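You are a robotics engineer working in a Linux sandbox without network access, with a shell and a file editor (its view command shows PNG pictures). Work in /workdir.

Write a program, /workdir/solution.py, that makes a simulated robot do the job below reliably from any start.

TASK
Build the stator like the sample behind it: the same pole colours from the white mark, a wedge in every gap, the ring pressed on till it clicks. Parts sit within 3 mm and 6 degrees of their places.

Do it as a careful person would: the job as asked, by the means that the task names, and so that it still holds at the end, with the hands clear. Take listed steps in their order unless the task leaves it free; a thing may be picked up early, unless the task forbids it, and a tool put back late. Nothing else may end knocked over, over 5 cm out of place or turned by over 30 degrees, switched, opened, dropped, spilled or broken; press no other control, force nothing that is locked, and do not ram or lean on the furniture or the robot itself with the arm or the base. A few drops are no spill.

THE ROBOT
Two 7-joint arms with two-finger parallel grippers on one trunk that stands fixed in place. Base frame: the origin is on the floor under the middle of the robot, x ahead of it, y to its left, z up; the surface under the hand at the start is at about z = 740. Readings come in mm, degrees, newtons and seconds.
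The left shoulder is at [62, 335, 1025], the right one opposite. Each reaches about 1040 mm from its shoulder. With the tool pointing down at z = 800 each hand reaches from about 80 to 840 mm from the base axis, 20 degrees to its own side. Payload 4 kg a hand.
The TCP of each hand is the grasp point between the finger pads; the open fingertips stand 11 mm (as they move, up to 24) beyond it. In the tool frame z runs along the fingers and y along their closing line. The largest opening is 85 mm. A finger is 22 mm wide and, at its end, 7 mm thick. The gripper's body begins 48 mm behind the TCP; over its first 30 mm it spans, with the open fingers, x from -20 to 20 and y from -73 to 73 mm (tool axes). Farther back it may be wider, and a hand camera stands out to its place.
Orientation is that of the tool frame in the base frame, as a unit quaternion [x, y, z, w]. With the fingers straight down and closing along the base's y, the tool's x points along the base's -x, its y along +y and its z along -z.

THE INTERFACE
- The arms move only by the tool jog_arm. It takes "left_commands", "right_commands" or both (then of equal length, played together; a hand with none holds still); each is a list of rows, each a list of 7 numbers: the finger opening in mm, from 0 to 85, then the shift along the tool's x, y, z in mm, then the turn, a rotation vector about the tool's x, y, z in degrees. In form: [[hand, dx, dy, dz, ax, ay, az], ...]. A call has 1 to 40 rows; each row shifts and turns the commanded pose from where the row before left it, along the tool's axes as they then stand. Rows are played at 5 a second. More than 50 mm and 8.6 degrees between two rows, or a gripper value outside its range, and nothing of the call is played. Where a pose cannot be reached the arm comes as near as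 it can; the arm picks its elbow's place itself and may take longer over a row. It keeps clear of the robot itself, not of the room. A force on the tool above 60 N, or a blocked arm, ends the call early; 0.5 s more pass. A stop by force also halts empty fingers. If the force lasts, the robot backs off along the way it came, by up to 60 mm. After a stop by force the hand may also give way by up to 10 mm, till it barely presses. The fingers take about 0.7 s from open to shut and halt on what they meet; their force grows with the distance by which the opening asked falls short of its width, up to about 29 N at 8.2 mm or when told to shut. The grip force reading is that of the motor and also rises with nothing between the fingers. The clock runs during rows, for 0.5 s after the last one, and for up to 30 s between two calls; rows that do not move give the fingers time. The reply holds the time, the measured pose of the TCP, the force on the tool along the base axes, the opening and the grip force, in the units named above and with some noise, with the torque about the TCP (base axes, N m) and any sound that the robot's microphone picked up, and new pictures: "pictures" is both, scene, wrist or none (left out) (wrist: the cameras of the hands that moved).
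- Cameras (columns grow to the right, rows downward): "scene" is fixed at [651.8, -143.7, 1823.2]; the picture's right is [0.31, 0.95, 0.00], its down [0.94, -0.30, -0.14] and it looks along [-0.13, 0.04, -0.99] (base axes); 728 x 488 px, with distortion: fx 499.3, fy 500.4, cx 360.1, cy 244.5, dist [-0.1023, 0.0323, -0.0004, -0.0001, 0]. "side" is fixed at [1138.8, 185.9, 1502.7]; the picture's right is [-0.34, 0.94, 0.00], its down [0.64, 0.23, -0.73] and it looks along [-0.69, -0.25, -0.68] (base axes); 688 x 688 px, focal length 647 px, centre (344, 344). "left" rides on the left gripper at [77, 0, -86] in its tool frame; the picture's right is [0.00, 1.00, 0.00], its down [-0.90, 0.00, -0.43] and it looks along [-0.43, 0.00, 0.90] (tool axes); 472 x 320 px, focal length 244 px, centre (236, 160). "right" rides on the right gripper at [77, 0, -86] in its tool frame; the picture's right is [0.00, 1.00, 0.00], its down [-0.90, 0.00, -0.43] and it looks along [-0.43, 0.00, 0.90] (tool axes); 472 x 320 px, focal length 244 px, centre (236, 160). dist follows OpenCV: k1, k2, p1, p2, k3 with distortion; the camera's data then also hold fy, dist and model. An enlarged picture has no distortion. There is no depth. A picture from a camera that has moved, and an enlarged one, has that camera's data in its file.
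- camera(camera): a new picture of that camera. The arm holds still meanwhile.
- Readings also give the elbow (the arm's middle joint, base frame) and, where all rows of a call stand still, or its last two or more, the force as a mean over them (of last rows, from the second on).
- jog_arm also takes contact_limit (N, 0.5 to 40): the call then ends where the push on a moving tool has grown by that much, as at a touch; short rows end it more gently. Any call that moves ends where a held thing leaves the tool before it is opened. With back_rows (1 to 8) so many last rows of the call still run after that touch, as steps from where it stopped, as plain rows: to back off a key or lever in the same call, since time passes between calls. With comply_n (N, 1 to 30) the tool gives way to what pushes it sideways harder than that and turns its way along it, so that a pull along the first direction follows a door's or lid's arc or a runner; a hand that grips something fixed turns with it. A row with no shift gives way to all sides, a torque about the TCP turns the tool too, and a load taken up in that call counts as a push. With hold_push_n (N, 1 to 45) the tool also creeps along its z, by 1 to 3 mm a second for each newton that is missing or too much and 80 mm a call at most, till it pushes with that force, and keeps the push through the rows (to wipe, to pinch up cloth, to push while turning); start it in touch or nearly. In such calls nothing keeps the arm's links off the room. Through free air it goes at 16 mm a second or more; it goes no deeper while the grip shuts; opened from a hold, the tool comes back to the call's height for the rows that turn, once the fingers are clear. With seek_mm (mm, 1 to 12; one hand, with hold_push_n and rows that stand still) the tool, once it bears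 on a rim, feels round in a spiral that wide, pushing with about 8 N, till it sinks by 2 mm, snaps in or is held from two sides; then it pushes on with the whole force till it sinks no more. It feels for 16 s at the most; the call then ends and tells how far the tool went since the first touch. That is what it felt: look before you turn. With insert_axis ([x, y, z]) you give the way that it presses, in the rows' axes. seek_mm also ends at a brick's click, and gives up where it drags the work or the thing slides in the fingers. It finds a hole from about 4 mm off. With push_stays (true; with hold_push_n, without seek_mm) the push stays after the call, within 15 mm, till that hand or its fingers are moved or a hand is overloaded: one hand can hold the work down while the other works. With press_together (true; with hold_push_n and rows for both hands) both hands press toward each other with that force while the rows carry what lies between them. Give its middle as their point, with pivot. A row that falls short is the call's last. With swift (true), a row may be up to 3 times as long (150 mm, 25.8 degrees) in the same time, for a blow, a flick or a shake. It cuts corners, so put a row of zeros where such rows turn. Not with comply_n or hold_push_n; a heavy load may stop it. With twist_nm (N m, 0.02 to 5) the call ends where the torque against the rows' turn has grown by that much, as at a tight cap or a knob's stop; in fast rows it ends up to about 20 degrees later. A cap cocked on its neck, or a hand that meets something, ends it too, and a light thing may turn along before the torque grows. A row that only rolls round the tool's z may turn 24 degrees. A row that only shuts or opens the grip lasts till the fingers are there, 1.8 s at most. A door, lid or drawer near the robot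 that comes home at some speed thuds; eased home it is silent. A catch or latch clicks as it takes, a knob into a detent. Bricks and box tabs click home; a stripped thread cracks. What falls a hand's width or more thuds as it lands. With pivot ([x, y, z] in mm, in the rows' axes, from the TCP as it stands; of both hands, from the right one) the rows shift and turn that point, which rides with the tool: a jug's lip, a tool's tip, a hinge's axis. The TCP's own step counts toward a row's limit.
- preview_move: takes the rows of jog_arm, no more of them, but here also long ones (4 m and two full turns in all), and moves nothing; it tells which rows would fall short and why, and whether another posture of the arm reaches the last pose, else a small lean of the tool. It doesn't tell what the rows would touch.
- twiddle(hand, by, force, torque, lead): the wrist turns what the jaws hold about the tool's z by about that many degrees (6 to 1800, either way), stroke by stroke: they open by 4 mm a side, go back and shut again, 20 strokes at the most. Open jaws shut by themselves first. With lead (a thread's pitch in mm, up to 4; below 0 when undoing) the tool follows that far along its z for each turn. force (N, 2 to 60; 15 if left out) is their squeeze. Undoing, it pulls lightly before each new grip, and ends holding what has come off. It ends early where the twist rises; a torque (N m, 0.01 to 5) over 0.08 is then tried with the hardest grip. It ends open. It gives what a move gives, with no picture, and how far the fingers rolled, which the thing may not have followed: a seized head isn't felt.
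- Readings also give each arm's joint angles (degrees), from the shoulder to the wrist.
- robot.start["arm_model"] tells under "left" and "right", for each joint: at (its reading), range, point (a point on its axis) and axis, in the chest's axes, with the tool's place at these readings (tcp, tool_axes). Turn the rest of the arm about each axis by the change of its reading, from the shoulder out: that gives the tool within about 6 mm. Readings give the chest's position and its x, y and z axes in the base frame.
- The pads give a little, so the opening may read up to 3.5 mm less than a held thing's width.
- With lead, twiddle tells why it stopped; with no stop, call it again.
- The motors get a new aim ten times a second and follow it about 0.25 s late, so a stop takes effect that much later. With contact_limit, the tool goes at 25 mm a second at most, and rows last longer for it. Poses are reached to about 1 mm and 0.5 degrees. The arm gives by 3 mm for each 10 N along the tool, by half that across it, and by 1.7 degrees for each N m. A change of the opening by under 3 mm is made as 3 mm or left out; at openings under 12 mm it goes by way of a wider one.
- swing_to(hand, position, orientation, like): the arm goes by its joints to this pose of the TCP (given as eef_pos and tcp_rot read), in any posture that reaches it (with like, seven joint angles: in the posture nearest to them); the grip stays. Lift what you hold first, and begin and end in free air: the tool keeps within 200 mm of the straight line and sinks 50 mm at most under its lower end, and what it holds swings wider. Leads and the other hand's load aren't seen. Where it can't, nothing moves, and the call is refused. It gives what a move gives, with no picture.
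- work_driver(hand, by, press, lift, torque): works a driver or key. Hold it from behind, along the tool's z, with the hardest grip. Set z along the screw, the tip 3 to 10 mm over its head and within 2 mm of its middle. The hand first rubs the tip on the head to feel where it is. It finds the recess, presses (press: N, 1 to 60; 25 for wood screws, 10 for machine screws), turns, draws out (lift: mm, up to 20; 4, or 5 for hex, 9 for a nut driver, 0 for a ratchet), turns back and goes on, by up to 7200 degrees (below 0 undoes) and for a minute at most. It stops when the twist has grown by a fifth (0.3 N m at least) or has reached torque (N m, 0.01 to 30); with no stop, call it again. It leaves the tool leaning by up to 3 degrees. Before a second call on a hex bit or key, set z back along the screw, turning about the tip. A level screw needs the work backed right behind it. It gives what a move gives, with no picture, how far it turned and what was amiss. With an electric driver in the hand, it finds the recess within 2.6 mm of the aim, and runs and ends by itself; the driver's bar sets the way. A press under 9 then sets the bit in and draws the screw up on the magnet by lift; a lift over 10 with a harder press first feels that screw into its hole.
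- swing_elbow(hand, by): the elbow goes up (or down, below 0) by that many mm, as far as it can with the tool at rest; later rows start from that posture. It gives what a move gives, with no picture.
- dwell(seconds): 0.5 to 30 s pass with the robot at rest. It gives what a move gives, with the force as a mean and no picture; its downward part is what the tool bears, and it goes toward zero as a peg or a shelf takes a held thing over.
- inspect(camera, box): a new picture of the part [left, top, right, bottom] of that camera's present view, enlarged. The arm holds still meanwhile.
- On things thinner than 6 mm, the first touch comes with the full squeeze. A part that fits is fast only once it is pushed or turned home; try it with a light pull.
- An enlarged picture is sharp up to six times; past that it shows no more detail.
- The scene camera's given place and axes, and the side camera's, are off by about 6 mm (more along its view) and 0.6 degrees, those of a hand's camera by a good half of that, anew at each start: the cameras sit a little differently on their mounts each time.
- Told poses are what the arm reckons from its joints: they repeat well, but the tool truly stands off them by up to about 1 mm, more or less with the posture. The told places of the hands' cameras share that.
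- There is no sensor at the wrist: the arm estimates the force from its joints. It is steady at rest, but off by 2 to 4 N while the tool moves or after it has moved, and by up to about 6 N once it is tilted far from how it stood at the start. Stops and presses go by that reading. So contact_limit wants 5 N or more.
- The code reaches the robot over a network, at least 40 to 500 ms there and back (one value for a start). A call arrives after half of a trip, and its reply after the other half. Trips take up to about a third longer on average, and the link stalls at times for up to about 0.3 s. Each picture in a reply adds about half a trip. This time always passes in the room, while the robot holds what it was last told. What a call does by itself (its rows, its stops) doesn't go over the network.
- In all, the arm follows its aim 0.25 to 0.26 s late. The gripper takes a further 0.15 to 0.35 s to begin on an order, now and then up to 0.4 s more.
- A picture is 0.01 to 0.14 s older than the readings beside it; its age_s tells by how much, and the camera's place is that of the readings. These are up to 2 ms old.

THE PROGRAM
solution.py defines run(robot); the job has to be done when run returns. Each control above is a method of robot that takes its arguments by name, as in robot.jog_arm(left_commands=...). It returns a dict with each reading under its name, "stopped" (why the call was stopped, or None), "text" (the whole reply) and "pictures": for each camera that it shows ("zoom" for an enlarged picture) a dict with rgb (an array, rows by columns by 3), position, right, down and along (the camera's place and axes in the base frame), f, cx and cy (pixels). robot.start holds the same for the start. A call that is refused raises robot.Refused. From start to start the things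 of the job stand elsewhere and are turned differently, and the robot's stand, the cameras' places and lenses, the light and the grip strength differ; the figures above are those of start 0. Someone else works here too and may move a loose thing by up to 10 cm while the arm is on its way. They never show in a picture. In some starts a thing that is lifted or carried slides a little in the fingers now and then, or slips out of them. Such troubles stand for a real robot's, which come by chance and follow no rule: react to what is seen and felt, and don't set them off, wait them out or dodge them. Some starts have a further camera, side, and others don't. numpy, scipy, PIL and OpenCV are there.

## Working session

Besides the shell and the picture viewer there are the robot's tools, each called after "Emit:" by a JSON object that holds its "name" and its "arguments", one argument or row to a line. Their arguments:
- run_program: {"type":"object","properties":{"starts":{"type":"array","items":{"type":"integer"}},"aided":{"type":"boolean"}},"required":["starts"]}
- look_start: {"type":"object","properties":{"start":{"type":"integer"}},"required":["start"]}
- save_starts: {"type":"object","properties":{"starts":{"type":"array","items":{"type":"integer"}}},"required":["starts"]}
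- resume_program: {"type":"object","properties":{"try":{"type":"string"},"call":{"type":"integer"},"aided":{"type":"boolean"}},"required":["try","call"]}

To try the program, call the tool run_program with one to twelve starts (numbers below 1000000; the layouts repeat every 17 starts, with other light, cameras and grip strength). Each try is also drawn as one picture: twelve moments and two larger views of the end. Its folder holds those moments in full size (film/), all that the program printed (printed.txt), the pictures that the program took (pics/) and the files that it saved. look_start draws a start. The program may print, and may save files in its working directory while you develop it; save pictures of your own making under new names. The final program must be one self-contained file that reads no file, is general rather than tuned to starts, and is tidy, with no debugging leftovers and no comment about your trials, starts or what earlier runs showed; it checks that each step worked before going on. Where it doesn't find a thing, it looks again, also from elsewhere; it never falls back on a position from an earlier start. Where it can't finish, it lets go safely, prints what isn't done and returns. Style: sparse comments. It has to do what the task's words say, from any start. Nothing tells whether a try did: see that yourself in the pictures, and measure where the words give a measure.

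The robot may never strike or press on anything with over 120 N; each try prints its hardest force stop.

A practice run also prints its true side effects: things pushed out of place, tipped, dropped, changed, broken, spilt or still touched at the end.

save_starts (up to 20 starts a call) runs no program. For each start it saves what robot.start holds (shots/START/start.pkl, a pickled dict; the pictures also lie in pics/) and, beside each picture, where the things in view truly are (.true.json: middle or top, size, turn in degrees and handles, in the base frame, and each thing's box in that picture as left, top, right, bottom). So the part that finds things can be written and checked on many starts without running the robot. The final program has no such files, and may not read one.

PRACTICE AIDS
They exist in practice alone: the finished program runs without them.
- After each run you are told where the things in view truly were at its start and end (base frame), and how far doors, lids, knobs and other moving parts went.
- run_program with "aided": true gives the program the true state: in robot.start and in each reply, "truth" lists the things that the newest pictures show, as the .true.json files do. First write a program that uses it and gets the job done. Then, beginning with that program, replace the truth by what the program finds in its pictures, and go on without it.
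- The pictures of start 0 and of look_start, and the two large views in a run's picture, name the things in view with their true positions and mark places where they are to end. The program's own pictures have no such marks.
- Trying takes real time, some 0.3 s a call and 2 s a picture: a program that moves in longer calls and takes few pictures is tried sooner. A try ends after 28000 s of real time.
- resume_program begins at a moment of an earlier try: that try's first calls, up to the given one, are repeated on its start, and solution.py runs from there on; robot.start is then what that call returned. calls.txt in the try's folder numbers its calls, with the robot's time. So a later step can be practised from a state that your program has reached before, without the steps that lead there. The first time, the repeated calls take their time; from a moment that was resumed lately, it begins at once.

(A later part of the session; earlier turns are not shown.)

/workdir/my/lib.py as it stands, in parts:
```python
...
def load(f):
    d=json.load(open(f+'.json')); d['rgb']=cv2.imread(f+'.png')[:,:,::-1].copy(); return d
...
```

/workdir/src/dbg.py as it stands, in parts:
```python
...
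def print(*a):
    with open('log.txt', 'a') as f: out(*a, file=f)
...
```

View /workdir/my/m.png

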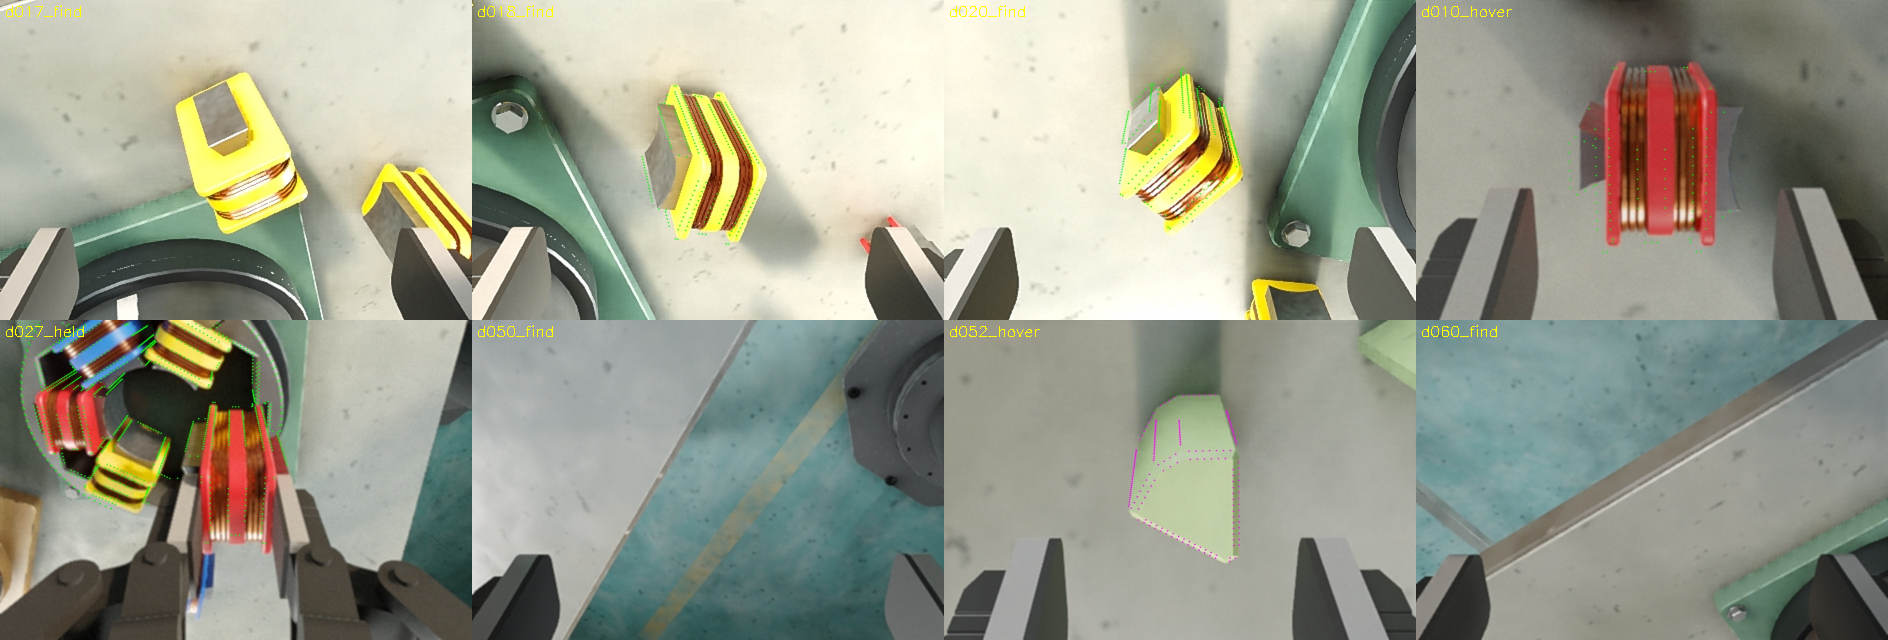

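```bash
cd /workdir && python - <<'EOF'
import pickle,numpy as np
s=pickle.load(open('shots/16/start.pkl','rb'))
np.set_printoptions(precision=3,suppress=True)
for k,v in s['arm_model']['left'].items(): print(k,np.array(v).tolist())
print(s['arm_model']['right']['range'], s['chest position'])
EOF
grep -n 'refused' runs/018_*/log.txt | cut -d: -f1 | uniq -c; grep -n -B3 -m1 'down False' runs/018_start9/log.txt | cut -c1-150;  grep -n 'grip \|TROUBLE' runs/018_start9/log.txt | cut -c1-100 | head -8; awk '$2>160 && $2<182' runs/018_start9/calls.txt
```

```text
at [138.74, -45.81, 81.75, 88.04, 45.65, 97.41, 126.89]
range [[-175.0, 175.0], [-126.0, 126.0], [-175.0, 175.0], [2.0, 145.0], [-175.0, 175.0], [-117.0, 117.0], [-175.0, 175.0]]
point [[60.0, 330.0, -128.4], [63.5, 326.0, 0.0], [181.1, 420.6, 146.6], [290.6, 517.9, 297.8], [410.9, 350.4, 328.7], [473.8, 266.2, 342.2], [473.4, 266.4, 174.7]]
axis [[0.0, 0.0, -1.0], [0.6595, -0.7517, 0.0], [0.539, 0.4729, 0.6971], [0.6132, 0.3471, -0.7096], [0.5956, -0.7932, 0.1267], [0.7997, 0.6004, -0.0003], [-0.0017, 0.0017, -1.0]]
slides [False, False, False, False, False, False, False]
tcp [473.1, 266.6, 32.7]
tool_axes [[-1.0, -0.0002, 0.0017], [-0.0002, 1.0, 0.0017], [-0.0017, 0.0017, -1.0]]
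[[-175.0, 175.0], [-126.0, 126.0], [-175.0, 175.0], [2.0, 145.0], [-175.0, 175.0], [-117.0, 117.0], [-175.0, 175.0]] [-0.0, 0.0, 1024.8]
     37 runs/018_start16/log.txt
      8 runs/018_start5/log.txt
57-    held [(0.83, 0.9, 0.5)]
58-  measure [0.31, -0.34, -0.81, 0.3, -0.41, 0.03] 0.83 H [-0.06, -0.08, -0.14, -0.0, -0.0, -0.03] 0.94 25.2 [ 0.9  1.2 -1.7] ERR [0.6, -1.0, -0.8] 1
59-      -> 15 held
60:  down False 2 [-0.59, 0.22, 40.11, 0.41, -0.23, -0.19] [ 1.1  0.5 -0.3] 25.2 ["stopped in row 13 (left hand): the force on the tool changed by as 
27:  grip 25.2 [-0.9 -2.2 -1. ] [-0.5, 0.37, -0.31, 0.02, 0.18, 0.17] 104.6
41:  grip 25.2 [-0.4  1.7  2.2] [0.38, 0.31, -0.79, 0.24, 0.03, 0.01] 138.5
55:  grip 25.2 [1.1 2.3 1.1] [0.06, -0.66, -0.49, 0.04, -0.2, 0.11] 166.8
81:TROUBLE the yellow pole does not go in [(25.2, []), (34.7, [])]
95:  grip 25.2 [-0.8  1.6  1.1] [-0.53, 0.23, -0.73, -0.41, -0.14, 0.21] 247.0
109:  grip 25.2 [-0.3  1.9  1.6] [-1.04, -0.86, -0.47, -0.0, 0.12, 0.17] 278.4
123:  grip 25.2 [1.  1.2 0.4] [-0.43, 0.04, 0.67, 0.07, -0.08, -0.11] 312.5
137:  grip 25.2 [1.6 0.8 1.3] [-0.69, -0.93, -0.29, -0.14, 0.18, 0.07] 344.0
70 161.6 s jog_arm
71 161.8 s inspect
72 164.7 s jog_arm
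73 166.8 s jog_arm
74 170.9 s jog_arm
75 171.1 s inspect
76 174.8 s jog_arm
77 176.7 s jog_arm
78 176.9 s inspect
79 180.9 s jog_arm
```

```bash
cd /workdir && cat build.sh && wc -l src/*.py && cat src/a_geom.py src/b_vision.py
```

```text
#!/bin/bash
cd /workdir; cat src/{a_geom,b_vision,b2_find,c_arm,dbg,d_plan,e_job}.py "$@" > solution.py; python -m py_compile solution.py
  234 src/a_geom.py
  317 src/b2_find.py
  108 src/b_vision.py
  146 src/c_arm.py
   61 src/d_plan.py
   25 src/dbg.py
  457 src/e_job.py
   45 src/exp1.py
   52 src/exp2.py
   13 src/exp3.py
   14 src/x_resume.py
 1472 total
"""Builds a six-pole stator after the sample: poles, wedges, locking ring. Units: mm, degrees, N."""
import cv2
import numpy as np
from scipy.ndimage import gaussian_filter1d
from scipy.spatial import ConvexHull
from scipy.spatial.transform import Rotation

TABLE_Z = 740.0
SAFE_Z = TABLE_Z + 84     # above all loose parts and the seated poles
RIM = 67.0            # top of the housing over the table
POLE_H, POLE_W, POLE_T = 66.0, 36.6, 24.8
CORE_LOW, CORE_TOP = 13.0, 53.0
WEDGE_H, WEDGE_L = 52.0, 26.4
RING_OUT, RING_IN, RING_H, SKIRT = 80.2, 62.8, 12.5, 7.0
TAB_R, TAB_T, TAB_W, TAB_TOP = 71.5, 14.0, 22.0, 30.5
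BORE, HOUSING_R = 60.0, 76.2
POLE_R, WEDGE_R = 47.0, 53.6      # seats, from the housing's axis
RING_SEAT = 5.8                   # foot of the seated ring under the housing's top
UP = np.array([0.0, 0.0, 1.0])


class Trouble(Exception):
    """A step did not work out."""


# ---------------------------------------------------------------- frames

def frame(p=(0, 0, 0), turn=(0, 0, 0)):
    T = np.eye(4)
    T[:3, :3] = Rotation.from_rotvec(turn, degrees=True).as_matrix()
    T[:3, 3] = p
    return T


def spin(yaw, p=(0, 0, 0)):
    return frame(p, (0, 0, yaw))


def inv(T):
    return np.linalg.inv(T)


def carry(T, points):
    return np.asarray(points, float) @ T[:3, :3].T + T[:3, 3]


def shifted(T, by):
    return frame(by) @ T


def raised(T, dz):
    return frame((0, 0, dz)) @ T


def at_height(T, z):
    return raised(T, z - T[2, 3])


def turn_of(T):
    return Rotation.from_matrix(T[:3, :3]).as_rotvec(degrees=True)


def yaw_of(T):
    return np.degrees(np.arctan2(T[1, 0], T[0, 0]))


def tilt_of(T):
    return np.degrees(np.arccos(min(1.0, abs(T[2, 2]))))


def wrap(angle, period=360):
    return (angle + period / 2) % period - period / 2


def unit(v):
    return v / (np.linalg.norm(v, axis=-1, keepdims=True) + 1e-12)


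def heading(angle):
    a = np.radians(angle)
    return np.stack([np.cos(a), np.sin(a), 0 * a], -1)


def bearing(v):
    return np.degrees(np.arctan2(v[1], v[0]))


def apart(a, b):
    return np.hypot(a[0] - b[0], a[1] - b[1])


def gap(A, B):
    """Distance and angle between two frames."""
    return np.linalg.norm(A[:3, 3] - B[:3, 3]), np.linalg.norm(turn_of(inv(A) @ B))


# ---------------------------------------------------------------- shapes

def prism(outline, low, high, axis=2):
    return np.vstack([np.insert(np.array(outline, float), axis, h, axis=1) for h in (low, high)])


def block(x, y, z):
    return prism([(x[0], y[0]), (x[1], y[0]), (x[1], y[1]), (x[0], y[1])], *z)


def rounded(inset, radius, angles=(0, 45, 90)):
    w, h = POLE_W / 2 - inset - radius, POLE_H / 2 - inset - radius
    return np.array([heading(90.0 * k + a)[:2] * radius + (sx * w, sy * h + POLE_H / 2)
                     for k, (sx, sy) in enumerate([(1, 1), (-1, 1), (-1, -1), (1, -1)]) for a in angles])


def grown(outline, by):
    edge = unit(np.roll(outline, -1, 0) - outline)
    n = edge[:, ::-1] * (1, -1)
    m = np.roll(n, 1, 0)
    return outline + by * (n + m) / (1 + (n * m).sum(1))[:, None]


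def loop(points):
    return list(zip(points, np.roll(points, -1, 0)))


def prism_edges(solid, shortest=0.0):
    low, high = np.split(solid, 2)
    return [e for e in loop(low) + loop(high) + list(zip(low, high)) if np.linalg.norm(e[1] - e[0]) > shortest]


def circle(radius, z, step=5.0):
    return heading(np.arange(0, 360, step)) * radius + (0, 0, z)


class Shape:
    """Convex solids (each coloured or not) and points along the edges that show in a picture.

    Contours are (point, tangent, normal) on round faces, which show only where the view grazes them."""

    def __init__(self, solids, edges=(), contours=(), coloured=None, spacing=2.5):
        self.solids = solids
        self.coloured = coloured or [True] * len(solids)
        self.planes = [np.unique(ConvexHull(s).equations.round(6), axis=0) for s in solids]
        self.corners = np.vstack(solids)
        marks = list(contours)
        for a, b in edges:
            n = max(1, int(np.linalg.norm(b - a) / spacing))
            marks += [(a + (0.08 + 0.84 * (i + 0.5) / n) * (b - a), unit(b - a), np.zeros(3)) for i in range(n)]
        self.points, self.tangents, self.normals = np.reshape(marks, (-1, 3, 3)).transpose(1, 0, 2)

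    def facing(self, T, eye):
        """Which of its edge points show from the eye."""
        rays = unit(self.points - carry(inv(T), eye))
        seen = (abs((rays * self.tangents).sum(1)) < 0.965) & (abs((rays * self.normals).sum(1)) < 0.13)
        seen[seen] = ~self.hides(T, eye, carry(T, self.points[seen]))
        return seen

    def hides(self, T, eye, points, margin=-0.15):
        back = inv(T)
        points, eye = carry(back, points), carry(back, eye)
        hidden = np.zeros(len(points), bool)
        for planes in self.planes:
            start = points @ planes[:, :3].T + planes[:, 3] - margin
            slope = (eye - points) @ planes[:, :3].T + 1e-9
            t = -start / slope
            hidden |= np.where(slope < 0, t, 0).max(1) < np.where(slope > 0, t, 1).min(1)
        return hidden


def pole_shape():
    t = POLE_T / 2
    flanges = [prism(rounded(0.25, 2.9), s * (t - 3), s * t, 0) for s in (1, -1)]
    band = prism(rounded(0.8, 8), -3.1, 3.1, 0)
    coil = prism(rounded(1.8, 6), 3 - t, t - 3, 0)
    tail = prism([(t, -4.25), (t + 7.35, -8), (t + 7.35, 8), (t, 4.25)], CORE_LOW, CORE_TOP)
    shoes = [prism([(-t, 0), (-t, s * 13.1), (-t - 7.4, s * 13.1), (-t - 4.6, s * 5), (-t - 4.3, 0)], CORE_LOW, CORE_TOP)
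             for s in (1, -1)]
    edges = [e for s in flanges + [band] for e in prism_edges(s, 12)] + prism_edges(tail)
    edges += [e for s in shoes for e in prism_edges(s) if min(abs(e[0][1]), abs(e[1][1])) > 13]
    angles = np.arange(7.5, 90, 15)
    contours = [((x, *p), (1, 0, 0), (0, *n))
                for inset, radius, across in [(0.25, 2.9, (1 - t, 2 - t, t - 2, t - 1)), (0.8, 8, (-1.5, 0, 1.5))] for x in across
                for p, n in zip(rounded(inset, radius, angles), rounded(-1, 1, angles) - rounded(0, 0, angles))]
    return Shape(flanges + [coil, tail] + shoes, edges, contours, [True] * 3 + [False] * 3)


def wedge_shape():
    h = WEDGE_L / 2
    outline = np.array([(-h, -1.64), (7.24, -13.36), (h, -3.3), (h, 3.3), (7.24, 13.36), (-h, 1.64)])
    body, ends = prism(outline, 1.4, WEDGE_H - 1.4), prism(grown(outline, -1.25), 0, WEDGE_H)
    return Shape([np.vstack([body, ends])], prism_edges(body) + loop(ends[:6]) + loop(ends[6:]), spacing=1.5)


def ring_shape():
    arcs = [np.vstack([heading(np.array([a, a + 15.0])) * r + (0, 0, z)
                       for r, z in [(RING_IN + 0.5, SKIRT), (RING_IN + 0.5, RING_H), (RING_OUT - 1, RING_H),
                                    (RING_OUT, RING_H - 1), (RING_OUT, 0), (HOUSING_R, 0)]])
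            for a in range(0, 360, 15)]
    tabs = [block((s * TAB_R - 6.8, s * TAB_R + 6.8), (-10.6, 10.6), (RING_H, TAB_TOP - 0.7)) for s in (1, -1)]
    rims = [(RING_OUT, 0), (RING_OUT, RING_H - 1.1), (RING_IN, RING_H - 0.6), (RING_IN, SKIRT)]
    edges = [e for r, z in rims for e in loop(circle(r, z, 3))]
    return Shape(arcs + tabs, edges + [e for t in tabs for e in prism_edges(t)[4:]])


def housing_shape():
    """Origin in the middle of its top, x towards a slot."""
    corner = BORE * np.tan(np.pi / 6)
    side = np.array([(BORE, -corner, 0), (BORE, -5.05, 0), (67.25, -8.25, 0), (67.25, 8.25, 0), (BORE, 5.05, 0)])
    bore = np.vstack([carry(spin(60 * k), side) for k in range(6)])[:, :2]
    wall, top = prism(bore, -40, -1.5), prism(grown(bore, 1.35), 0, 0)[:30]
    edges = loop(top) + loop(wall[30:]) + [e for i, e in enumerate(loop(wall[:30])) if i % 5 in (0, 4)]
    edges += [(wall[i], wall[i + 30]) for i in range(30) if i % 5 in (1, 4)]
    edges += loop(circle(HOUSING_R - 1.4, 0, 3)) + loop(circle(HOUSING_R, -1.4, 3))
    solids = []
    for k in range(6):
        for s in (1, -1):
            plan = np.array([(BORE, 5.05), (67.25, 8.25), (67.25, 0), (76, 0), (73.5, 19.7), (65.8, 38), (BORE, corner)])
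            for part in (plan[[0, 1, 4, 5, 6]], plan[[1, 2, 3, 4]]):
                solids.append(carry(spin(60 * k), prism(part * (1, s), -40, -1.5)))
    return Shape(solids, edges)


def hand_shape(opening):
    """Fingers and knuckles in the tool frame."""
    w, tip = opening / 2, fingertip(opening)
    return Shape([block((-x, x), (s * y0, s * y1), z) for s in (1, -1) for x, y0, y1, z in
                  [(11, w, w + 7.5, (tip - 38, tip)), (14, w + 2, w + 22, (-40, tip - 24)), (20, w, 73, (-48, tip - 48)),
                   (20, 0, 73, (-80, -46))]])


def fingertip(opening):
    """How far the fingertips stand beyond the TCP."""
    return np.interp(opening, [0, 25, 45, 65, 85], [24, 23.3, 21.3, 17.4, 11])


POLE, WEDGE, RING, HOUSING = pole_shape(), wedge_shape(), ring_shape(), housing_shape()


# ---------------------------------------------------------------- pictures

class View:
    def __init__(self, picture, mount=np.eye(4)):
        self.rgb = picture['rgb']
        self.f, self.centre = picture['f'], np.array([picture['cx'], picture['cy']])
        u, _, v = np.linalg.svd(np.array([picture['right'], picture['down'], picture['along']]).T)
        self.told = frame(picture['position'])
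        self.told[:3, :3] = u @ v
        self.T = self.told @ mount
        self.tone = np.sqrt(self.rgb.astype(np.float32))
        self.screens = []     # (shape, pose) of what may stand in the way

    @property
    def eye(self):
        return self.T[:3, 3]

    def project(self, points):
        d = (np.asarray(points, float) - self.eye) @ self.T[:3, :3]
        return self.f * d[..., :2] / np.maximum(d[..., 2:], 1) + self.centre

    def scale(self, points):
        return self.f / np.maximum((np.asarray(points, float) - self.eye) @ self.T[:3, 2], 1)

    def ray(self, uv):
        d = (np.asarray(uv, float) - self.centre) / self.f
        return np.concatenate([d, np.ones_like(d[..., :1])], -1) @ self.T[:3, :3].T

    def ground(self, uv, z):
        d = self.ray(uv)
        return self.eye + d * ((z - self.eye[2]) / d[..., 2:])

    def inside(self, uv, margin=3):
        return ((uv > margin) & (uv < np.array(self.rgb.shape[1::-1]) - margin)).all(-1)

    def shows(self, points, screens=()):
        seen = self.inside(self.project(points))
        for shape, T in list(screens) + self.screens:
            seen[seen] = ~shape.hides(T, self.eye, points[seen], 0.5)
        return seen

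    def edges(self, points, tangents, spread):
        """For each point, the plane through the eye and the nearest picture edge, and that edge's strength."""
        uv, scale = self.project(points), self.scale(points)
        along = unit(self.project(points + tangents) - uv)
        across = along[:, ::-1] * (1, -1)
        sigma = np.maximum(spread * scale, 0.8)
        reach = int(2.5 * sigma.max() + 3)
        k = np.arange(-reach, reach + 0.1, 0.5)
        strip = uv[:, None] + across[:, None] * k[:, None]
        profile = sum(sample(self.tone, strip + along[:, None] * s, cv2.INTER_CUBIC) for s in (-1.5, 0, 1.5)) / 3
        g = 2 * np.linalg.norm(gaussian_filter1d(profile, 1.2, axis=1, order=1), axis=2)
        peak = (g >= np.roll(g, 1, 1)) & (g > np.roll(g, -1, 1))
        peak[:, :2] = peak[:, -2:] = False
        merit = peak * np.minimum(g, 0.5) * np.exp(-0.5 * (k / sigma[:, None]) ** 2)
        rows, i = np.arange(len(uv)), merit.argmax(1).clip(1, len(k) - 2)
        a, b, c = g[rows, i - 1], g[rows, i], g[rows, i + 1]
        hit = uv + across * (k[i] + (0.25 * (a - c) / (a - 2 * b + c - 1e-9)).clip(-0.5, 0.5))[:, None]
        return unit(np.cross(self.ray(hit), self.ray(hit + along))), np.minimum(b * peak[rows, i] / 0.4, 1)


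def sample(image, uv, how=cv2.INTER_LINEAR):
    uv = (uv - 0.5).astype(np.float32)
    flat = uv if uv.ndim == 3 else uv[:, None]
    out = cv2.remap(image, flat[..., 0], flat[..., 1], how, borderMode=cv2.BORDER_REPLICATE)
    return out if uv.ndim == 3 else out[:, 0]


def nudge(x):
    return frame(x[:3], x[3:])


def fit(shape, T, views, loose, spreads, loose_mount=None, screens=()):
    """Moves T, in its own axes and as far as `loose` allows, till the shape's edges lie on those in the views.

    With loose_mount the camera's mounting is solved too. Returns the pose, the share of edges met and the mount."""
    start = T
    prior = np.r_[loose, [1e-6] * 6 if loose_mount is None else loose_mount].astype(float) ** -2
    x = np.zeros(12)
    base = [inv(v.told) @ v.T for v in views]
    for spread in spreads:
        found = []
        for v in views:
            points, tangents = carry(T, shape.points), shape.tangents @ T[:3, :3].T
            seen = shape.facing(T, v.eye)
            seen[seen] = v.shows(points[seen], screens)
            if seen.sum() < 12:
                return start, 0.0, base[0]
            normals, strength = v.edges(points[seen], tangents[seen], spread)
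            found.append((shape.points[seen], normals @ v.T[:3, :3], strength))
        for _ in range(3):
            rows, errors, strengths = [], [], []
            for v, (local, normals, strength) in zip(views, found):
                to_eye = inv(v.T) @ T
                seen, own = carry(to_eye, local), normals @ to_eye[:3, :3]
                errors.append((normals * seen).sum(1))
                rows.append(np.hstack([own, np.radians(np.cross(local, own)), -normals, -np.radians(np.cross(seen, normals))]))
                strengths.append(strength)
            J, r, s = np.vstack(rows), np.concatenate(errors), np.concatenate(strengths)
            w = s / (1 + (2 * r / spread) ** 2) / (1.5 * spread + 0.5) ** 2
            x -= np.linalg.solve(J.T @ (J * w[:, None]) + np.diag(prior), J.T @ (w * r) + prior * x)
            T = start @ nudge(x[:6])
            for v, mount in zip(views, base):
                v.T = v.told @ mount @ nudge(x[6:])
    tolerance = max(0.45, spreads[-1], 0.9 / views[0].scale(T[:3, 3]))
    return T, float(np.mean(s * (abs(r) < tolerance))), base[0] @ nudge(x[6:])
```

```bash
cd /workdir && cat src/b2_find.py src/c_arm.py
```

```text
# ---------------------------------------------------------------- finding things

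COLOURS = ('red', 'yellow', 'blue')
TINTS = {'red': (0, 14, 0.42), 'yellow': (48, 12, 0.55), 'blue': (226, 22, 0.4), 'copper': (18, 15, 0.38),
         'wedge': (87, 27, 0.135), 'lit wedge': (60, 10, 0.19), 'plate': (150, 24, 0.2), 'far blue': (250, 36, 0.24)}      # hue, range, least saturation


def shape_of(kind):
    return {'wedge': WEDGE, 'ring': RING}.get(kind, POLE)


def balanced_hsv(rgb):
    image = cv2.GaussianBlur(rgb.astype(np.float32) / 255, (0, 0), 0.7)
    grey = np.ones(3, np.float32)
    for most in (0.22, 0.12):
        hsv = cv2.cvtColor(image / grey, cv2.COLOR_RGB2HSV)
        plain = image[(hsv[..., 1] < most) & (hsv[..., 2] > 0.25) & (hsv[..., 2] < 0.92)]
        if len(plain) > 0.08 * hsv[..., 0].size:
            grey = np.median(plain / plain.mean(1, keepdims=True), 0)
    return cv2.cvtColor(image / grey, cv2.COLOR_RGB2HSV)


def tint(hsv, name):
    hue, span, least = TINTS[name]
    return (((span - abs(wrap(hsv[..., 0] - hue))) / 6 + 0.5).clip(0, 1)
            * ((hsv[..., 1] / least - 1) / 0.4 + 0.5).clip(0, 1) * (hsv[..., 2] > 0.05)).astype(np.float32)


def disc(radius):
    n = int(np.ceil(radius))
    return (np.hypot(*np.mgrid[-n:n + 1, -n:n + 1]) <= radius).astype(np.uint8)


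def band_mean(image, inner, outer):
    n = int(np.ceil(outer))
    r = np.hypot(*np.mgrid[-n:n + 1, -n:n + 1])
    kernel = ((r >= inner) & (r <= outer)).astype(np.float32)
    return cv2.filter2D(image.astype(np.float32), -1, kernel / kernel.sum())


class Stencil:
    """Where a view shows a part's colour, at about a pixel a millimetre, to lay outlines on."""

    def __init__(self, view, kind, near, alike=()):
        hsv = balanced_hsv(view.rgb)
        self.view, self.shape = view, shape_of(kind)
        scale = float(view.scale(near))
        self.k = min(1.0, 1.2 / scale)
        mask = tint(hsv, kind)
        if kind in COLOURS:
            beside = cv2.dilate(mask, disc(5 * scale))
            mask = cv2.morphologyEx(np.maximum(mask, tint(hsv, 'copper') * beside), cv2.MORPH_CLOSE, disc(1.2 * scale))
        else:
            mask = np.maximum(mask, tint(hsv, 'lit wedge') * (hsv[..., 1] < 0.45) * (hsv[..., 2] > 0.6))
        self.mask = cv2.resize(mask, None, fx=self.k, fy=self.k, interpolation=cv2.INTER_AREA)
        self.halo = disc(5 * scale * self.k)
        self.open = np.ones_like(self.mask)
        for shape, T in view.screens + [(self.shape, T) for T in alike]:
            for solid in shape.solids:
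                self.fill(self.open, carry(T, solid), 0)
        self.mask *= self.open

    def fill(self, image, points, value):
        uv = (self.view.project(points) * self.k - 0.5).clip(-2000, 2000)
        cv2.fillConvexPoly(image, cv2.convexHull((uv * 16).astype(np.int32)), value, shift=4)

    def outline(self, T):
        image = np.zeros_like(self.mask)
        side = carry(inv(T), self.view.eye)[0]
        for solid, coloured in zip(self.shape.solids, self.shape.coloured):
            if coloured or side * np.sign(solid[0, 0]) > POLE_T / 2:
                self.fill(image, carry(T, solid), float(coloured))
        return image

    def overlap(self, T):
        body = self.outline(T)
        around = cv2.dilate(body, self.halo) - body
        return (body * self.mask).sum() / ((body * self.open).sum() + (around * self.mask).sum() + 20)

    def slide(self, T, radius):
        """The best overlap to be had by shifting T over the table, and that pose."""
        body = self.outline(T)
        around = cv2.dilate(body, self.halo) - body
        x, y, w, h = cv2.boundingRect((around + body).astype(np.uint8))
        if w == 0:
            return 0.0, T
        middle = carry(T, self.shape.corners.mean(0))
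        n = int(radius * self.view.scale(middle) * self.k) + 1
        patch = np.pad(self.mask, n)[y:y + h + 2 * n, x:x + w + 2 * n]
        inner, outer = (cv2.matchTemplate(patch, t[y:y + h, x:x + w], cv2.TM_CCORR) for t in (body, around))
        merit = inner / (body.sum() + outer + 20)
        row, col = np.unravel_index(merit.argmax(), merit.shape)
        there = self.view.ground(self.view.project(middle) + (np.array([col, row]) - n) / self.k, middle[2])
        return float(merit.max()), shifted(T, there - middle)

    def climb(self, T, axes, moves, sizes):
        """Improves the overlap by trying the moves, given in the frame `axes`, at shrinking sizes."""
        best = self.overlap(T)
        for size in sizes:
            steps = [axes @ nudge(s * size * np.array(m, float)) @ inv(axes) for m in moves for s in (1, -1)]
            for _ in range(8):
                merit, trial = max(((self.overlap(step @ T), step @ T) for step in steps), key=first)
                if merit <= best:
                    break
                best, T = merit, trial
        return best, T


def first(pair):
    return pair[0]


def find_part(views, kind, near, radius, floor):
    """The pose of a pole or wedge standing near a place, its merit, and its lead over any other turn."""
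    shape = shape_of(kind)
    stencils = [Stencil(v, kind, (near[0], near[1], floor + 30)) for v in views]
    trials = [stencils[-1].slide(spin(yaw, (near[0], near[1], floor)), radius) for yaw in range(0, 360, 12)]
    if max(trials, key=first)[0] < 0.4:
        return None, 0.0, 0.0
    trials = sorted((stencils[-1].slide(T, 8) for _, T in trials), key=first, reverse=True)
    picked, results = [], []
    for _, T in trials:
        if len(picked) < 4 and all(gap(T, other)[1] > 40 or gap(T, other)[0] > 20 for other in picked):
            picked.append(T)
            _, T = stencils[-1].climb(T, frame(T[:3, 3]), [(1, 0, 0, 0, 0, 0), (0, 1, 0, 0, 0, 0), (0, 0, 0, 0, 0, 3)], (1.5, 0.7))
            T, share, _ = fit(shape, T, views, [2, 2, 1, 0.1, 0.1, 4], [1.5, 1, 0.6, 0.4])
            results.append(((2 * np.mean([s.overlap(T) for s in stencils]) + share) / 3, T))
    merit, T = max(results, key=first)
    rivals = [m for m, other in results if gap(T, other)[1] > 25 and gap(T, other)[0] < 15]
    return T, merit, merit - max(rivals, default=0)


def find_held(view, kind, P, hand, alike=()):
    """The pose of a part that the hand took at P and that may have slid since, and its merit."""
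    shape, pads = shape_of(kind), hand @ frame((0, 0, 15))
    stencil = None if kind == 'ring' else Stencil(view, kind, P[:3, 3], alike)
    moves = [(1, 0, 0, 0, 0, 0), (0, 0, 1, 0, 0, 0), (0, 0, 0, 0, 1, 0), (1, 0, 0, 0, -1, 0), (1, 0, -1, 0, 0, 0), (0, 0.4, 0, 0, 0, 0)]
    edges = shape.facing(P, view.eye).sum()

    def refined(T, wide):
        if wide:
            T = stencil.climb(T, pads, moves, (2, 1))[1] if stencil else T
            T = fit(shape, T, [view], [4] * 6, [2, 1.2] if stencil else [6, 4, 3])[0]
        T, share, _ = fit(shape, T, [view], [2] * 6, [2, 1.2, 0.8, 0.5, 0.35])
        share *= min(1, shape.facing(T, view.eye).sum() / edges + 0.1)
        return ((share + stencil.overlap(T)) / 2 if stencil else share) - 0.004 * sum(gap(P, T)), T

    results = [refined(P, False)]
    for slides in ([(0, 0, 0)], [(0, 0, -10), (0, 0, 10), (-5, 0, 0), (5, 0, 0), (0, 6, 0), (0, 0, -20), (0, 0, 20)]):
        if max(results, key=first)[0] < (0.8 if stencil else 0.6):
            results += [refined(pads @ frame((x, 0, z), (0, turn, 0)) @ inv(pads) @ P, True) for x, z, turn in slides]
    print('    held', [(round(float(m), 2), *np.round(gap(P, T), 1).tolist()) for m, T in results])  #D
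    merit, T = max(results, key=first)
    return T, merit


def seek(shape, view, poses, radius, step=2.0):
    """The pose, shifted over the table, at which most of the shape's edges meet edges in the view."""
    tone = cv2.GaussianBlur(view.tone, (0, 0), max(0.8, 0.6 * step * float(view.scale(poses[0][:3, 3]))))
    gx, gy = (cv2.Sobel(tone, -1, *d) / 8 for d in ((1, 0), (0, 1)))
    tensor = np.dstack([(gx * gx).sum(2), (gx * gy).sum(2), (gy * gy).sum(2)])
    full = np.percentile(np.sqrt(tensor[..., 0] + tensor[..., 2]), 92)
    line = np.arange(-radius, radius + 0.1, step)
    shifts = np.array([(x, y, 0) for x in line for y in line if np.hypot(x, y) <= radius])
    results = []
    for T in poses:
        points = carry(T, shape.points[::2])
        seen = ~shape.hides(T, view.eye, points)
        points = points[seen]
        u, v = unit(view.project(points + shape.tangents[::2][seen] @ T[:3, :3].T) - view.project(points)).T
        uv = view.project(points + shifts[:, None])
        xx, xy, yy = np.moveaxis(sample(tensor, uv), 2, 0)
        across = np.sqrt(abs(v * v * xx - 2 * u * v * xy + u * u * yy))
        along = np.sqrt(abs(u * u * xx + 2 * u * v * xy + v * v * yy))
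        merit = (((across - 1.5 * along) / full).clip(0, 1) * view.inside(uv)).mean(1)
        results.append((merit.max(), shifted(T, shifts[merit.argmax()])))
    return max(results, key=first)[1]


def find_housing(views, guess):
    """The housing's pose, the share of its edges met, and the camera's mounting that makes the views agree."""
    rows, places = [np.diag([0.02, 0.02, 0.5, 0.15, 0.15, 0.15])], [np.r_[guess[:3, 3] * (0.02, 0.02, 0.5), 0, 0, 0]]
    good = []
    for view in views:
        T = seek(HOUSING, view, [guess @ spin(a) for a in (-6, -3, 0, 3, 6)], 36)
        T, share, _ = fit(HOUSING, T, [view], [3, 3, 4, 0.1, 0.1, 3], [3, 2, 1.2, 0.8, 0.5])
        print('   view', show(T), round(share, 2))  #D
        if share > 0.55:
            good.append((view, T))
            rows.append(np.hstack([np.eye(3), -view.T[:3, :3]]))
            places.append(T[:3, 3])
    if len(good) < 3:
        return guess, 0.0, np.eye(4)
    x = np.linalg.lstsq(np.vstack(rows), np.concatenate(places), rcond=None)[0]
    for view, _ in good:
        view.T = view.T @ frame(x[3:])
    T = guess @ spin(np.median([yaw_of(inv(guess) @ T) for _, T in good]))
    T[:3, 3] = x[:3]
    return fit(HOUSING, T, [v for v, _ in good], [3, 3, 1, 0.1, 0.1, 1], [2, 1.2, 0.8, 0.5, 0.4], [3, 3, 3, 0.4, 0.4, 0.4])


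def find_ring(view, near, radius, z, loose_z=1.0, tabs=True):
    T = seek(RING, view, [frame((near[0], near[1], z))], radius)
    T, share, _ = fit(RING, T, [view], [3, 3, loose_z, 0.1, 0.1, 0.1], [3, 2, 1.2, 0.8])
    if not tabs:
        return T, share
    value = view.tone.mean(2)
    black, light = (np.median(sample(value, view.project(carry(T, circle(r, h))))) for r, h in ((TAB_R, RING_H), (45, 0)))
    dark = ((black + 0.4 * (light - black) - value) / (0.25 * (light - black) + 1e-3)).clip(-1, 1)

    def cover(solids, pose):
        image = np.zeros(value.shape, np.uint8)
        for solid in solids:
            cv2.fillConvexPoly(image, cv2.convexHull((view.project(carry(pose, solid)) * 16 - 8).astype(np.int32)), 1, shift=4)
        return image > 0

    dark[cover(RING.solids[:-2], T)] = 0
    for shape, pose in view.screens:
        dark[cover(shape.solids, pose)] = 0
    yaw = max(np.arange(0, 180, 1.5), key=lambda a: dark[cover(RING.solids[-2:], T @ spin(a))].sum())
    return fit(RING, T @ spin(yaw), [view], [1, 1, loose_z, 0.1, 0.1, 2], [1.2, 0.8, 0.5])[:2]


def find_mark(view, centre, rim, angles):
    """Which of the bearings has the white mark on the wall under the rim; None if none shows it."""
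    value, results = view.tone.mean(2), [(0.0, None)]
    heights = rim - np.arange(14.0, 28.0, 2)
    for angle in angles:
        spot = heading(angle) * HOUSING_R + (centre[0], centre[1], rim - 20)
        if unit(view.eye - spot) @ heading(angle) > 0.2 and view.shows(spot[None])[0]:
            wall = heading(angle + np.array([-7.5, -6, -2, 0, 2, 6, 7.5]))[:, None] * (HOUSING_R + 0.5)
            level = np.median(sample(value, view.project(wall + heights[:, None] * UP + (centre[0], centre[1], 0))), 1)
            results.append((level[2:5].min() / max(level[:2].mean(), level[5:].mean()) - 1, angle))
    contrast, angle = max(results, key=first)
    return angle if contrast > 0.15 else None


def pole_colours(view, centre, rim, angles):
    """How much of each colour shows on the pole tops at the bearings."""
    hsv = balanced_hsv(view.rgb)
    top = np.array([(POLE_R + x, y, POLE_H - CORE_TOP - 0.5) for x in (-11, -1.5, 0, 1.5, 11) for y in range(-12, 13, 3)])
    uv = view.project([carry(spin(a, (centre[0], centre[1], rim)), top) for a in angles])
    return np.stack([sample(tint(hsv, c), uv).mean(1) for c in COLOURS], 1)


class Overview:
    """The work area as the scene camera shows it, redrawn from straight above."""
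    CELL = 2.5
    X, Y = np.meshgrid(np.arange(250, 1150, CELL), np.arange(-750, 700, CELL), indexing='ij')

    def __init__(self, picture):
        lens = np.array([[picture['f'], 0, picture['cx'] - 0.5], [0, picture.get('fy', picture['f']), picture['cy'] - 0.5], [0, 0, 1]])
        ideal = lens.copy()
        ideal[1, 1] = picture['f']
        self.view = View(dict(picture, rgb=cv2.undistort(picture['rgb'], lens, picture.get('dist', np.zeros(5)), None, ideal)))
        self.hsv = balanced_hsv(self.view.rgb)
        self.grey = (self.hsv[..., 1] < 0.13) & (self.hsv[..., 2] > 0.15)

    def colour(self, kind):
        return tint(self.hsv, 'far blue' if kind == 'blue' else kind)

    def plan(self, image, z):
        uv = self.view.project(np.dstack([self.X, self.Y, np.full_like(self.X, z)]))
        return sample(image.astype(np.float32), uv), self.view.inside(uv)

    def band(self, image, z, inner, outer):
        """The mean of the image between two distances from each place at height z."""
        values, seen = self.plan(image, z)
        total, share = (band_mean(m, inner / self.CELL, outer / self.CELL) for m in (values * seen, seen))
        return total / np.maximum(share, 0.3)

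    def off(self, place):
        return np.hypot(self.X - place[0], self.Y - place[1])

    def peak(self, merit, least):
        merit = merit * (np.hypot(self.X, abs(self.Y) - 330) < 1050)
        i = np.unravel_index(merit.argmax(), merit.shape)
        return np.array([self.X[i], self.Y[i]]) if merit[i] > least else None

    def housing(self):
        green = tint(self.hsv, 'plate')
        z = TABLE_Z + 20
        place = self.peak(np.minimum(self.band(green, z, 0, 50), 1.5 * self.band(green, z, 85, 110)) - 2 * self.band(green, z, 140, 170), 0.2)
        if place is None:
            return None
        return seek(HOUSING, self.view, [spin(a, (*place, TABLE_Z + RIM)) for a in range(-30, 30, 6)], 24)

    def sample_stator(self, housing):
        z = TABLE_Z + RIM + 10
        masks = [self.colour(c) for c in COLOURS]
        merit = np.sort([self.band(m, z, 34, 60) for m in masks], 0)[:2].sum(0) - 0.3 * self.band(sum(masks), z, 0, 25)
        return self.peak(merit * (self.off(housing) > 150), 0.2)

    def ring(self, others):
        value, z = np.sqrt(self.hsv[..., 2]), TABLE_Z + RING_H
        merit = 1 - self.band(value, z, 66, 77) / (np.minimum(self.band(value, z, 30, 54), self.band(value, z, 90, 104)) + 1e-3)
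        merit *= (self.band(self.grey, z, 90, 130) > 0.3) & self.plan(value, z)[1]
        for place in others:
            merit *= self.off(place) > 130
        return self.peak(merit, 0.15)

    def parts(self, kind, housing, sample_place):
        """Places of compact spots of the part's colour, the clearest first."""
        mask, z = self.colour(kind), TABLE_Z + 35
        fine = self.band(mask, z, 0, 6)
        steps = (heading(np.arange(0, 180, 15.0))[:, :2] * 36 / self.CELL).round().astype(int)
        streak = np.max([np.minimum(np.roll(fine, s, (0, 1)), np.roll(fine, -s, (0, 1))) for s in steps], 0)
        merit = self.band(mask, z, 0, 14) - self.band(mask, z, 32, 44) - 0.7 * streak
        merit *= (self.band(self.grey, z, 28, 70) / 0.55).clip(0, 1) ** 2
        merit *= (self.off(housing) > 85) & (self.off(sample_place) > np.where(self.X > sample_place[0] - 30, 200, 105))
        places = []
        while len(places) < 9 and (place := self.peak(merit, 0.22)) is not None:
            places.append(place)
            merit *= self.off(place) > 36
        return places


# ---------------------------------------------------------------- arms

FLIP = np.diag([-1.0, 1.0, -1.0, 1.0])
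LENS = frame((77, 0, -86), (0, -25.5, 0)) @ spin(90)      # hand camera in the tool frame
WRIST, REACH = 309.5, 727.0


def tool(p, yaw, pitch=0.0):
    """Tool pointing down; at yaw 0 its camera is on the robot's side, and pitch swings the camera up."""
    return spin(yaw, p) @ FLIP @ frame(turn=(0, pitch, 0))


def yaw_and_lean(T):
    axis = np.cross(-UP, T[:3, 2])
    lean = unit(axis) * np.degrees(np.arctan2(np.linalg.norm(axis), -T[2, 2]))
    return yaw_of(frame(turn=-lean) @ T @ FLIP), lean


class Arm:
    def __init__(self, robot, side):
        self.robot, self.side = robot, side
        self.sign = 1 if side == 'left' else -1
        self.shoulder = np.array(robot.start['chest position']) + robot.start['arm_model'][side]['point'][1]
        self.mount = np.eye(4)
        self.home = tool((260, 600 * self.sign, 1000), 150 * self.sign)
        self.opening = 85.0
        self.heard = []
        self.load = None
        self.read(robot.start)
        self.resync()

    def read(self, reply):
        self.reply = reply
        self.pose = frame(reply[self.side + '_eef_pos'], Rotation.from_quat(reply[self.side + '_tcp_rot']).as_rotvec(degrees=True))
        self.force = np.array(reply[self.side + '_contact_force'])
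        self.width = reply[self.side + '_grip_width']
        self.heard += [line for line in reply['text'].split('\n') if line.startswith('heard')]

    def resync(self):
        """Takes the pose read for the one commanded."""
        rough = self.sign * (165 - self.reply[self.side + '_joint angles'][6]) + bearing(self.wrist(self.pose))
        self.aim, self.yaw = self.pose, rough + wrap(yaw_and_lean(self.pose)[0] - rough)

    def wrist(self, T):
        return carry(T, (0, 0, -WRIST)) - self.shoulder

    def twist(self, T):
        """How far the last joint stands from the middle of its range."""
        return wrap(yaw_and_lean(T)[0] - self.sign * 165 - bearing(self.wrist(T)))

    def wound(self, T):
        """The tool's yaw within the wrist's range."""
        return self.sign * 165 + bearing(self.wrist(T)) + self.twist(T)

    def strain(self, T):
        """How ill a pose suits the arm; infinite out of its range."""
        far, twist = np.linalg.norm(self.wrist(T)), abs(self.twist(T))
        if far > REACH or twist > 160 or T[2, 2] > -0.55:
            return np.inf
        return (max(0, far - 690) / 20) ** 2 + (max(0, twist - 115) / 20) ** 2 + (tilt_of(T) / 20) ** 2

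    def can(self, *targets):
        rows = [[float(v) for v in row] for row, _, _ in self.rows(targets, 300, 45)]
        try:
            return 'short' not in self.robot.preview_move(**{self.side + '_commands': rows})['text']
        except self.robot.Refused:
            return True

    def reachable(self, T):
        """T, drawn level towards the shoulder till it lies within reach."""
        wrist = self.wrist(T)
        over = np.hypot(*wrist[:2]) - np.sqrt((REACH + 3) ** 2 - wrist[2] ** 2)
        return shifted(T, -heading(bearing(wrist)) * max(over, 0))

    def rows(self, targets, step, turn, start=None):
        rows, here, yaw = [], self.aim if start is None else start, self.yaw
        for target in targets:
            lean, (end_yaw, end_lean) = yaw_and_lean(here)[1], yaw_and_lean(target)
            end_yaw = yaw + wrap(end_yaw - yaw) if abs(wrap(end_yaw - yaw)) < 10 and abs(self.twist(target)) > 160 else self.wound(target)
            p, way = here[:3, 3], target[:3, 3] - here[:3, 3]
            angle = np.hypot(end_yaw - yaw, np.linalg.norm(end_lean - lean))
            n = int(np.ceil(max(np.linalg.norm(way) / step, angle / turn, 1e-6)))
            for t in np.arange(1, n + 1) / n:
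                y = yaw + t * (end_yaw - yaw)
                there = frame(p + t * way, lean + t * (end_lean - lean)) @ spin(y) @ FLIP
                change = inv(here) @ there
                rows.append(([self.opening, *change[:3, 3], *turn_of(change)], there, y))
                here = there
            yaw = end_yaw
        return rows

    def jog(self, rows, **options):
        self.read(self.robot.jog_arm(**{self.side + '_commands': [[float(v) for v in r] for r in rows]}, **options))
        return not self.reply['stopped'] and 'short by' not in self.reply['text']

    def still(self, n):
        return [[self.opening] + [0] * 6] * n

    def move(self, *targets, opening=None, step=45.0, turn=7.5, rest=0, **options):
        """Goes through the targets; False if the arm stopped or fell short on the way."""
        if opening is not None:
            self.opening = opening
        plan = self.rows(targets, step, turn)
        for first in range(0, len(plan), 36):
            part = plan[first:first + 36]
            last = first + 36 >= len(plan)
            if not self.jog([row for row, _, _ in part] + self.still(rest * last), **options):
                self.resync()
                return False
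            _, self.aim, self.yaw = part[-1]
        return True

    def rise(self, height):
        """Goes straight up into free air, where the pose read is the one commanded."""
        self.move(self.reachable(raised(self.aim, height)), step=15, rest=2)
        self.resync()

    def grip(self, opening, rest=3):
        self.opening = opening
        self.jog(self.still(rest))
        return self.width

    def release(self, opening):
        self.load = None
        self.grip(opening)
        self.rise(30)

    def look(self, points, margin):
        """A picture of the hand camera, enlarged to the given points."""
        wide = View(self.robot.start['pictures'][self.side])
        wide.T = self.pose @ LENS @ self.mount
        uv, size = wide.project(points), np.array(wide.rgb.shape[1::-1])
        pad = margin * wide.scale(points).max()
        low, high = (uv.min(0) - pad).clip(0, size), (uv.max(0) + pad).clip(0, size)
        half = size / 2 * np.clip(((high - low) / size).max(), 1 / 6, 1)
        middle = ((low + high) / 2).clip(half, size - half)
        reply = self.robot.inspect(camera=self.side, box=[int(round(v)) for v in (*(middle - half), *(middle + half))])
        self.truth = reply.get('truth', [])  #D
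        view = View(reply['pictures']['zoom'])
        view.told = shifted(view.told, (self.pose - view.told @ inv(LENS))[:3, 3])     # tied to the tool's own reading
        view.T = view.told @ self.mount
        view.truth = dict(truth=self.truth, width=self.width, load=self.load and (self.load.kind, self.load.hold))  #D
        view.screens = [(hand_shape(self.width), self.pose)]
        return view
```

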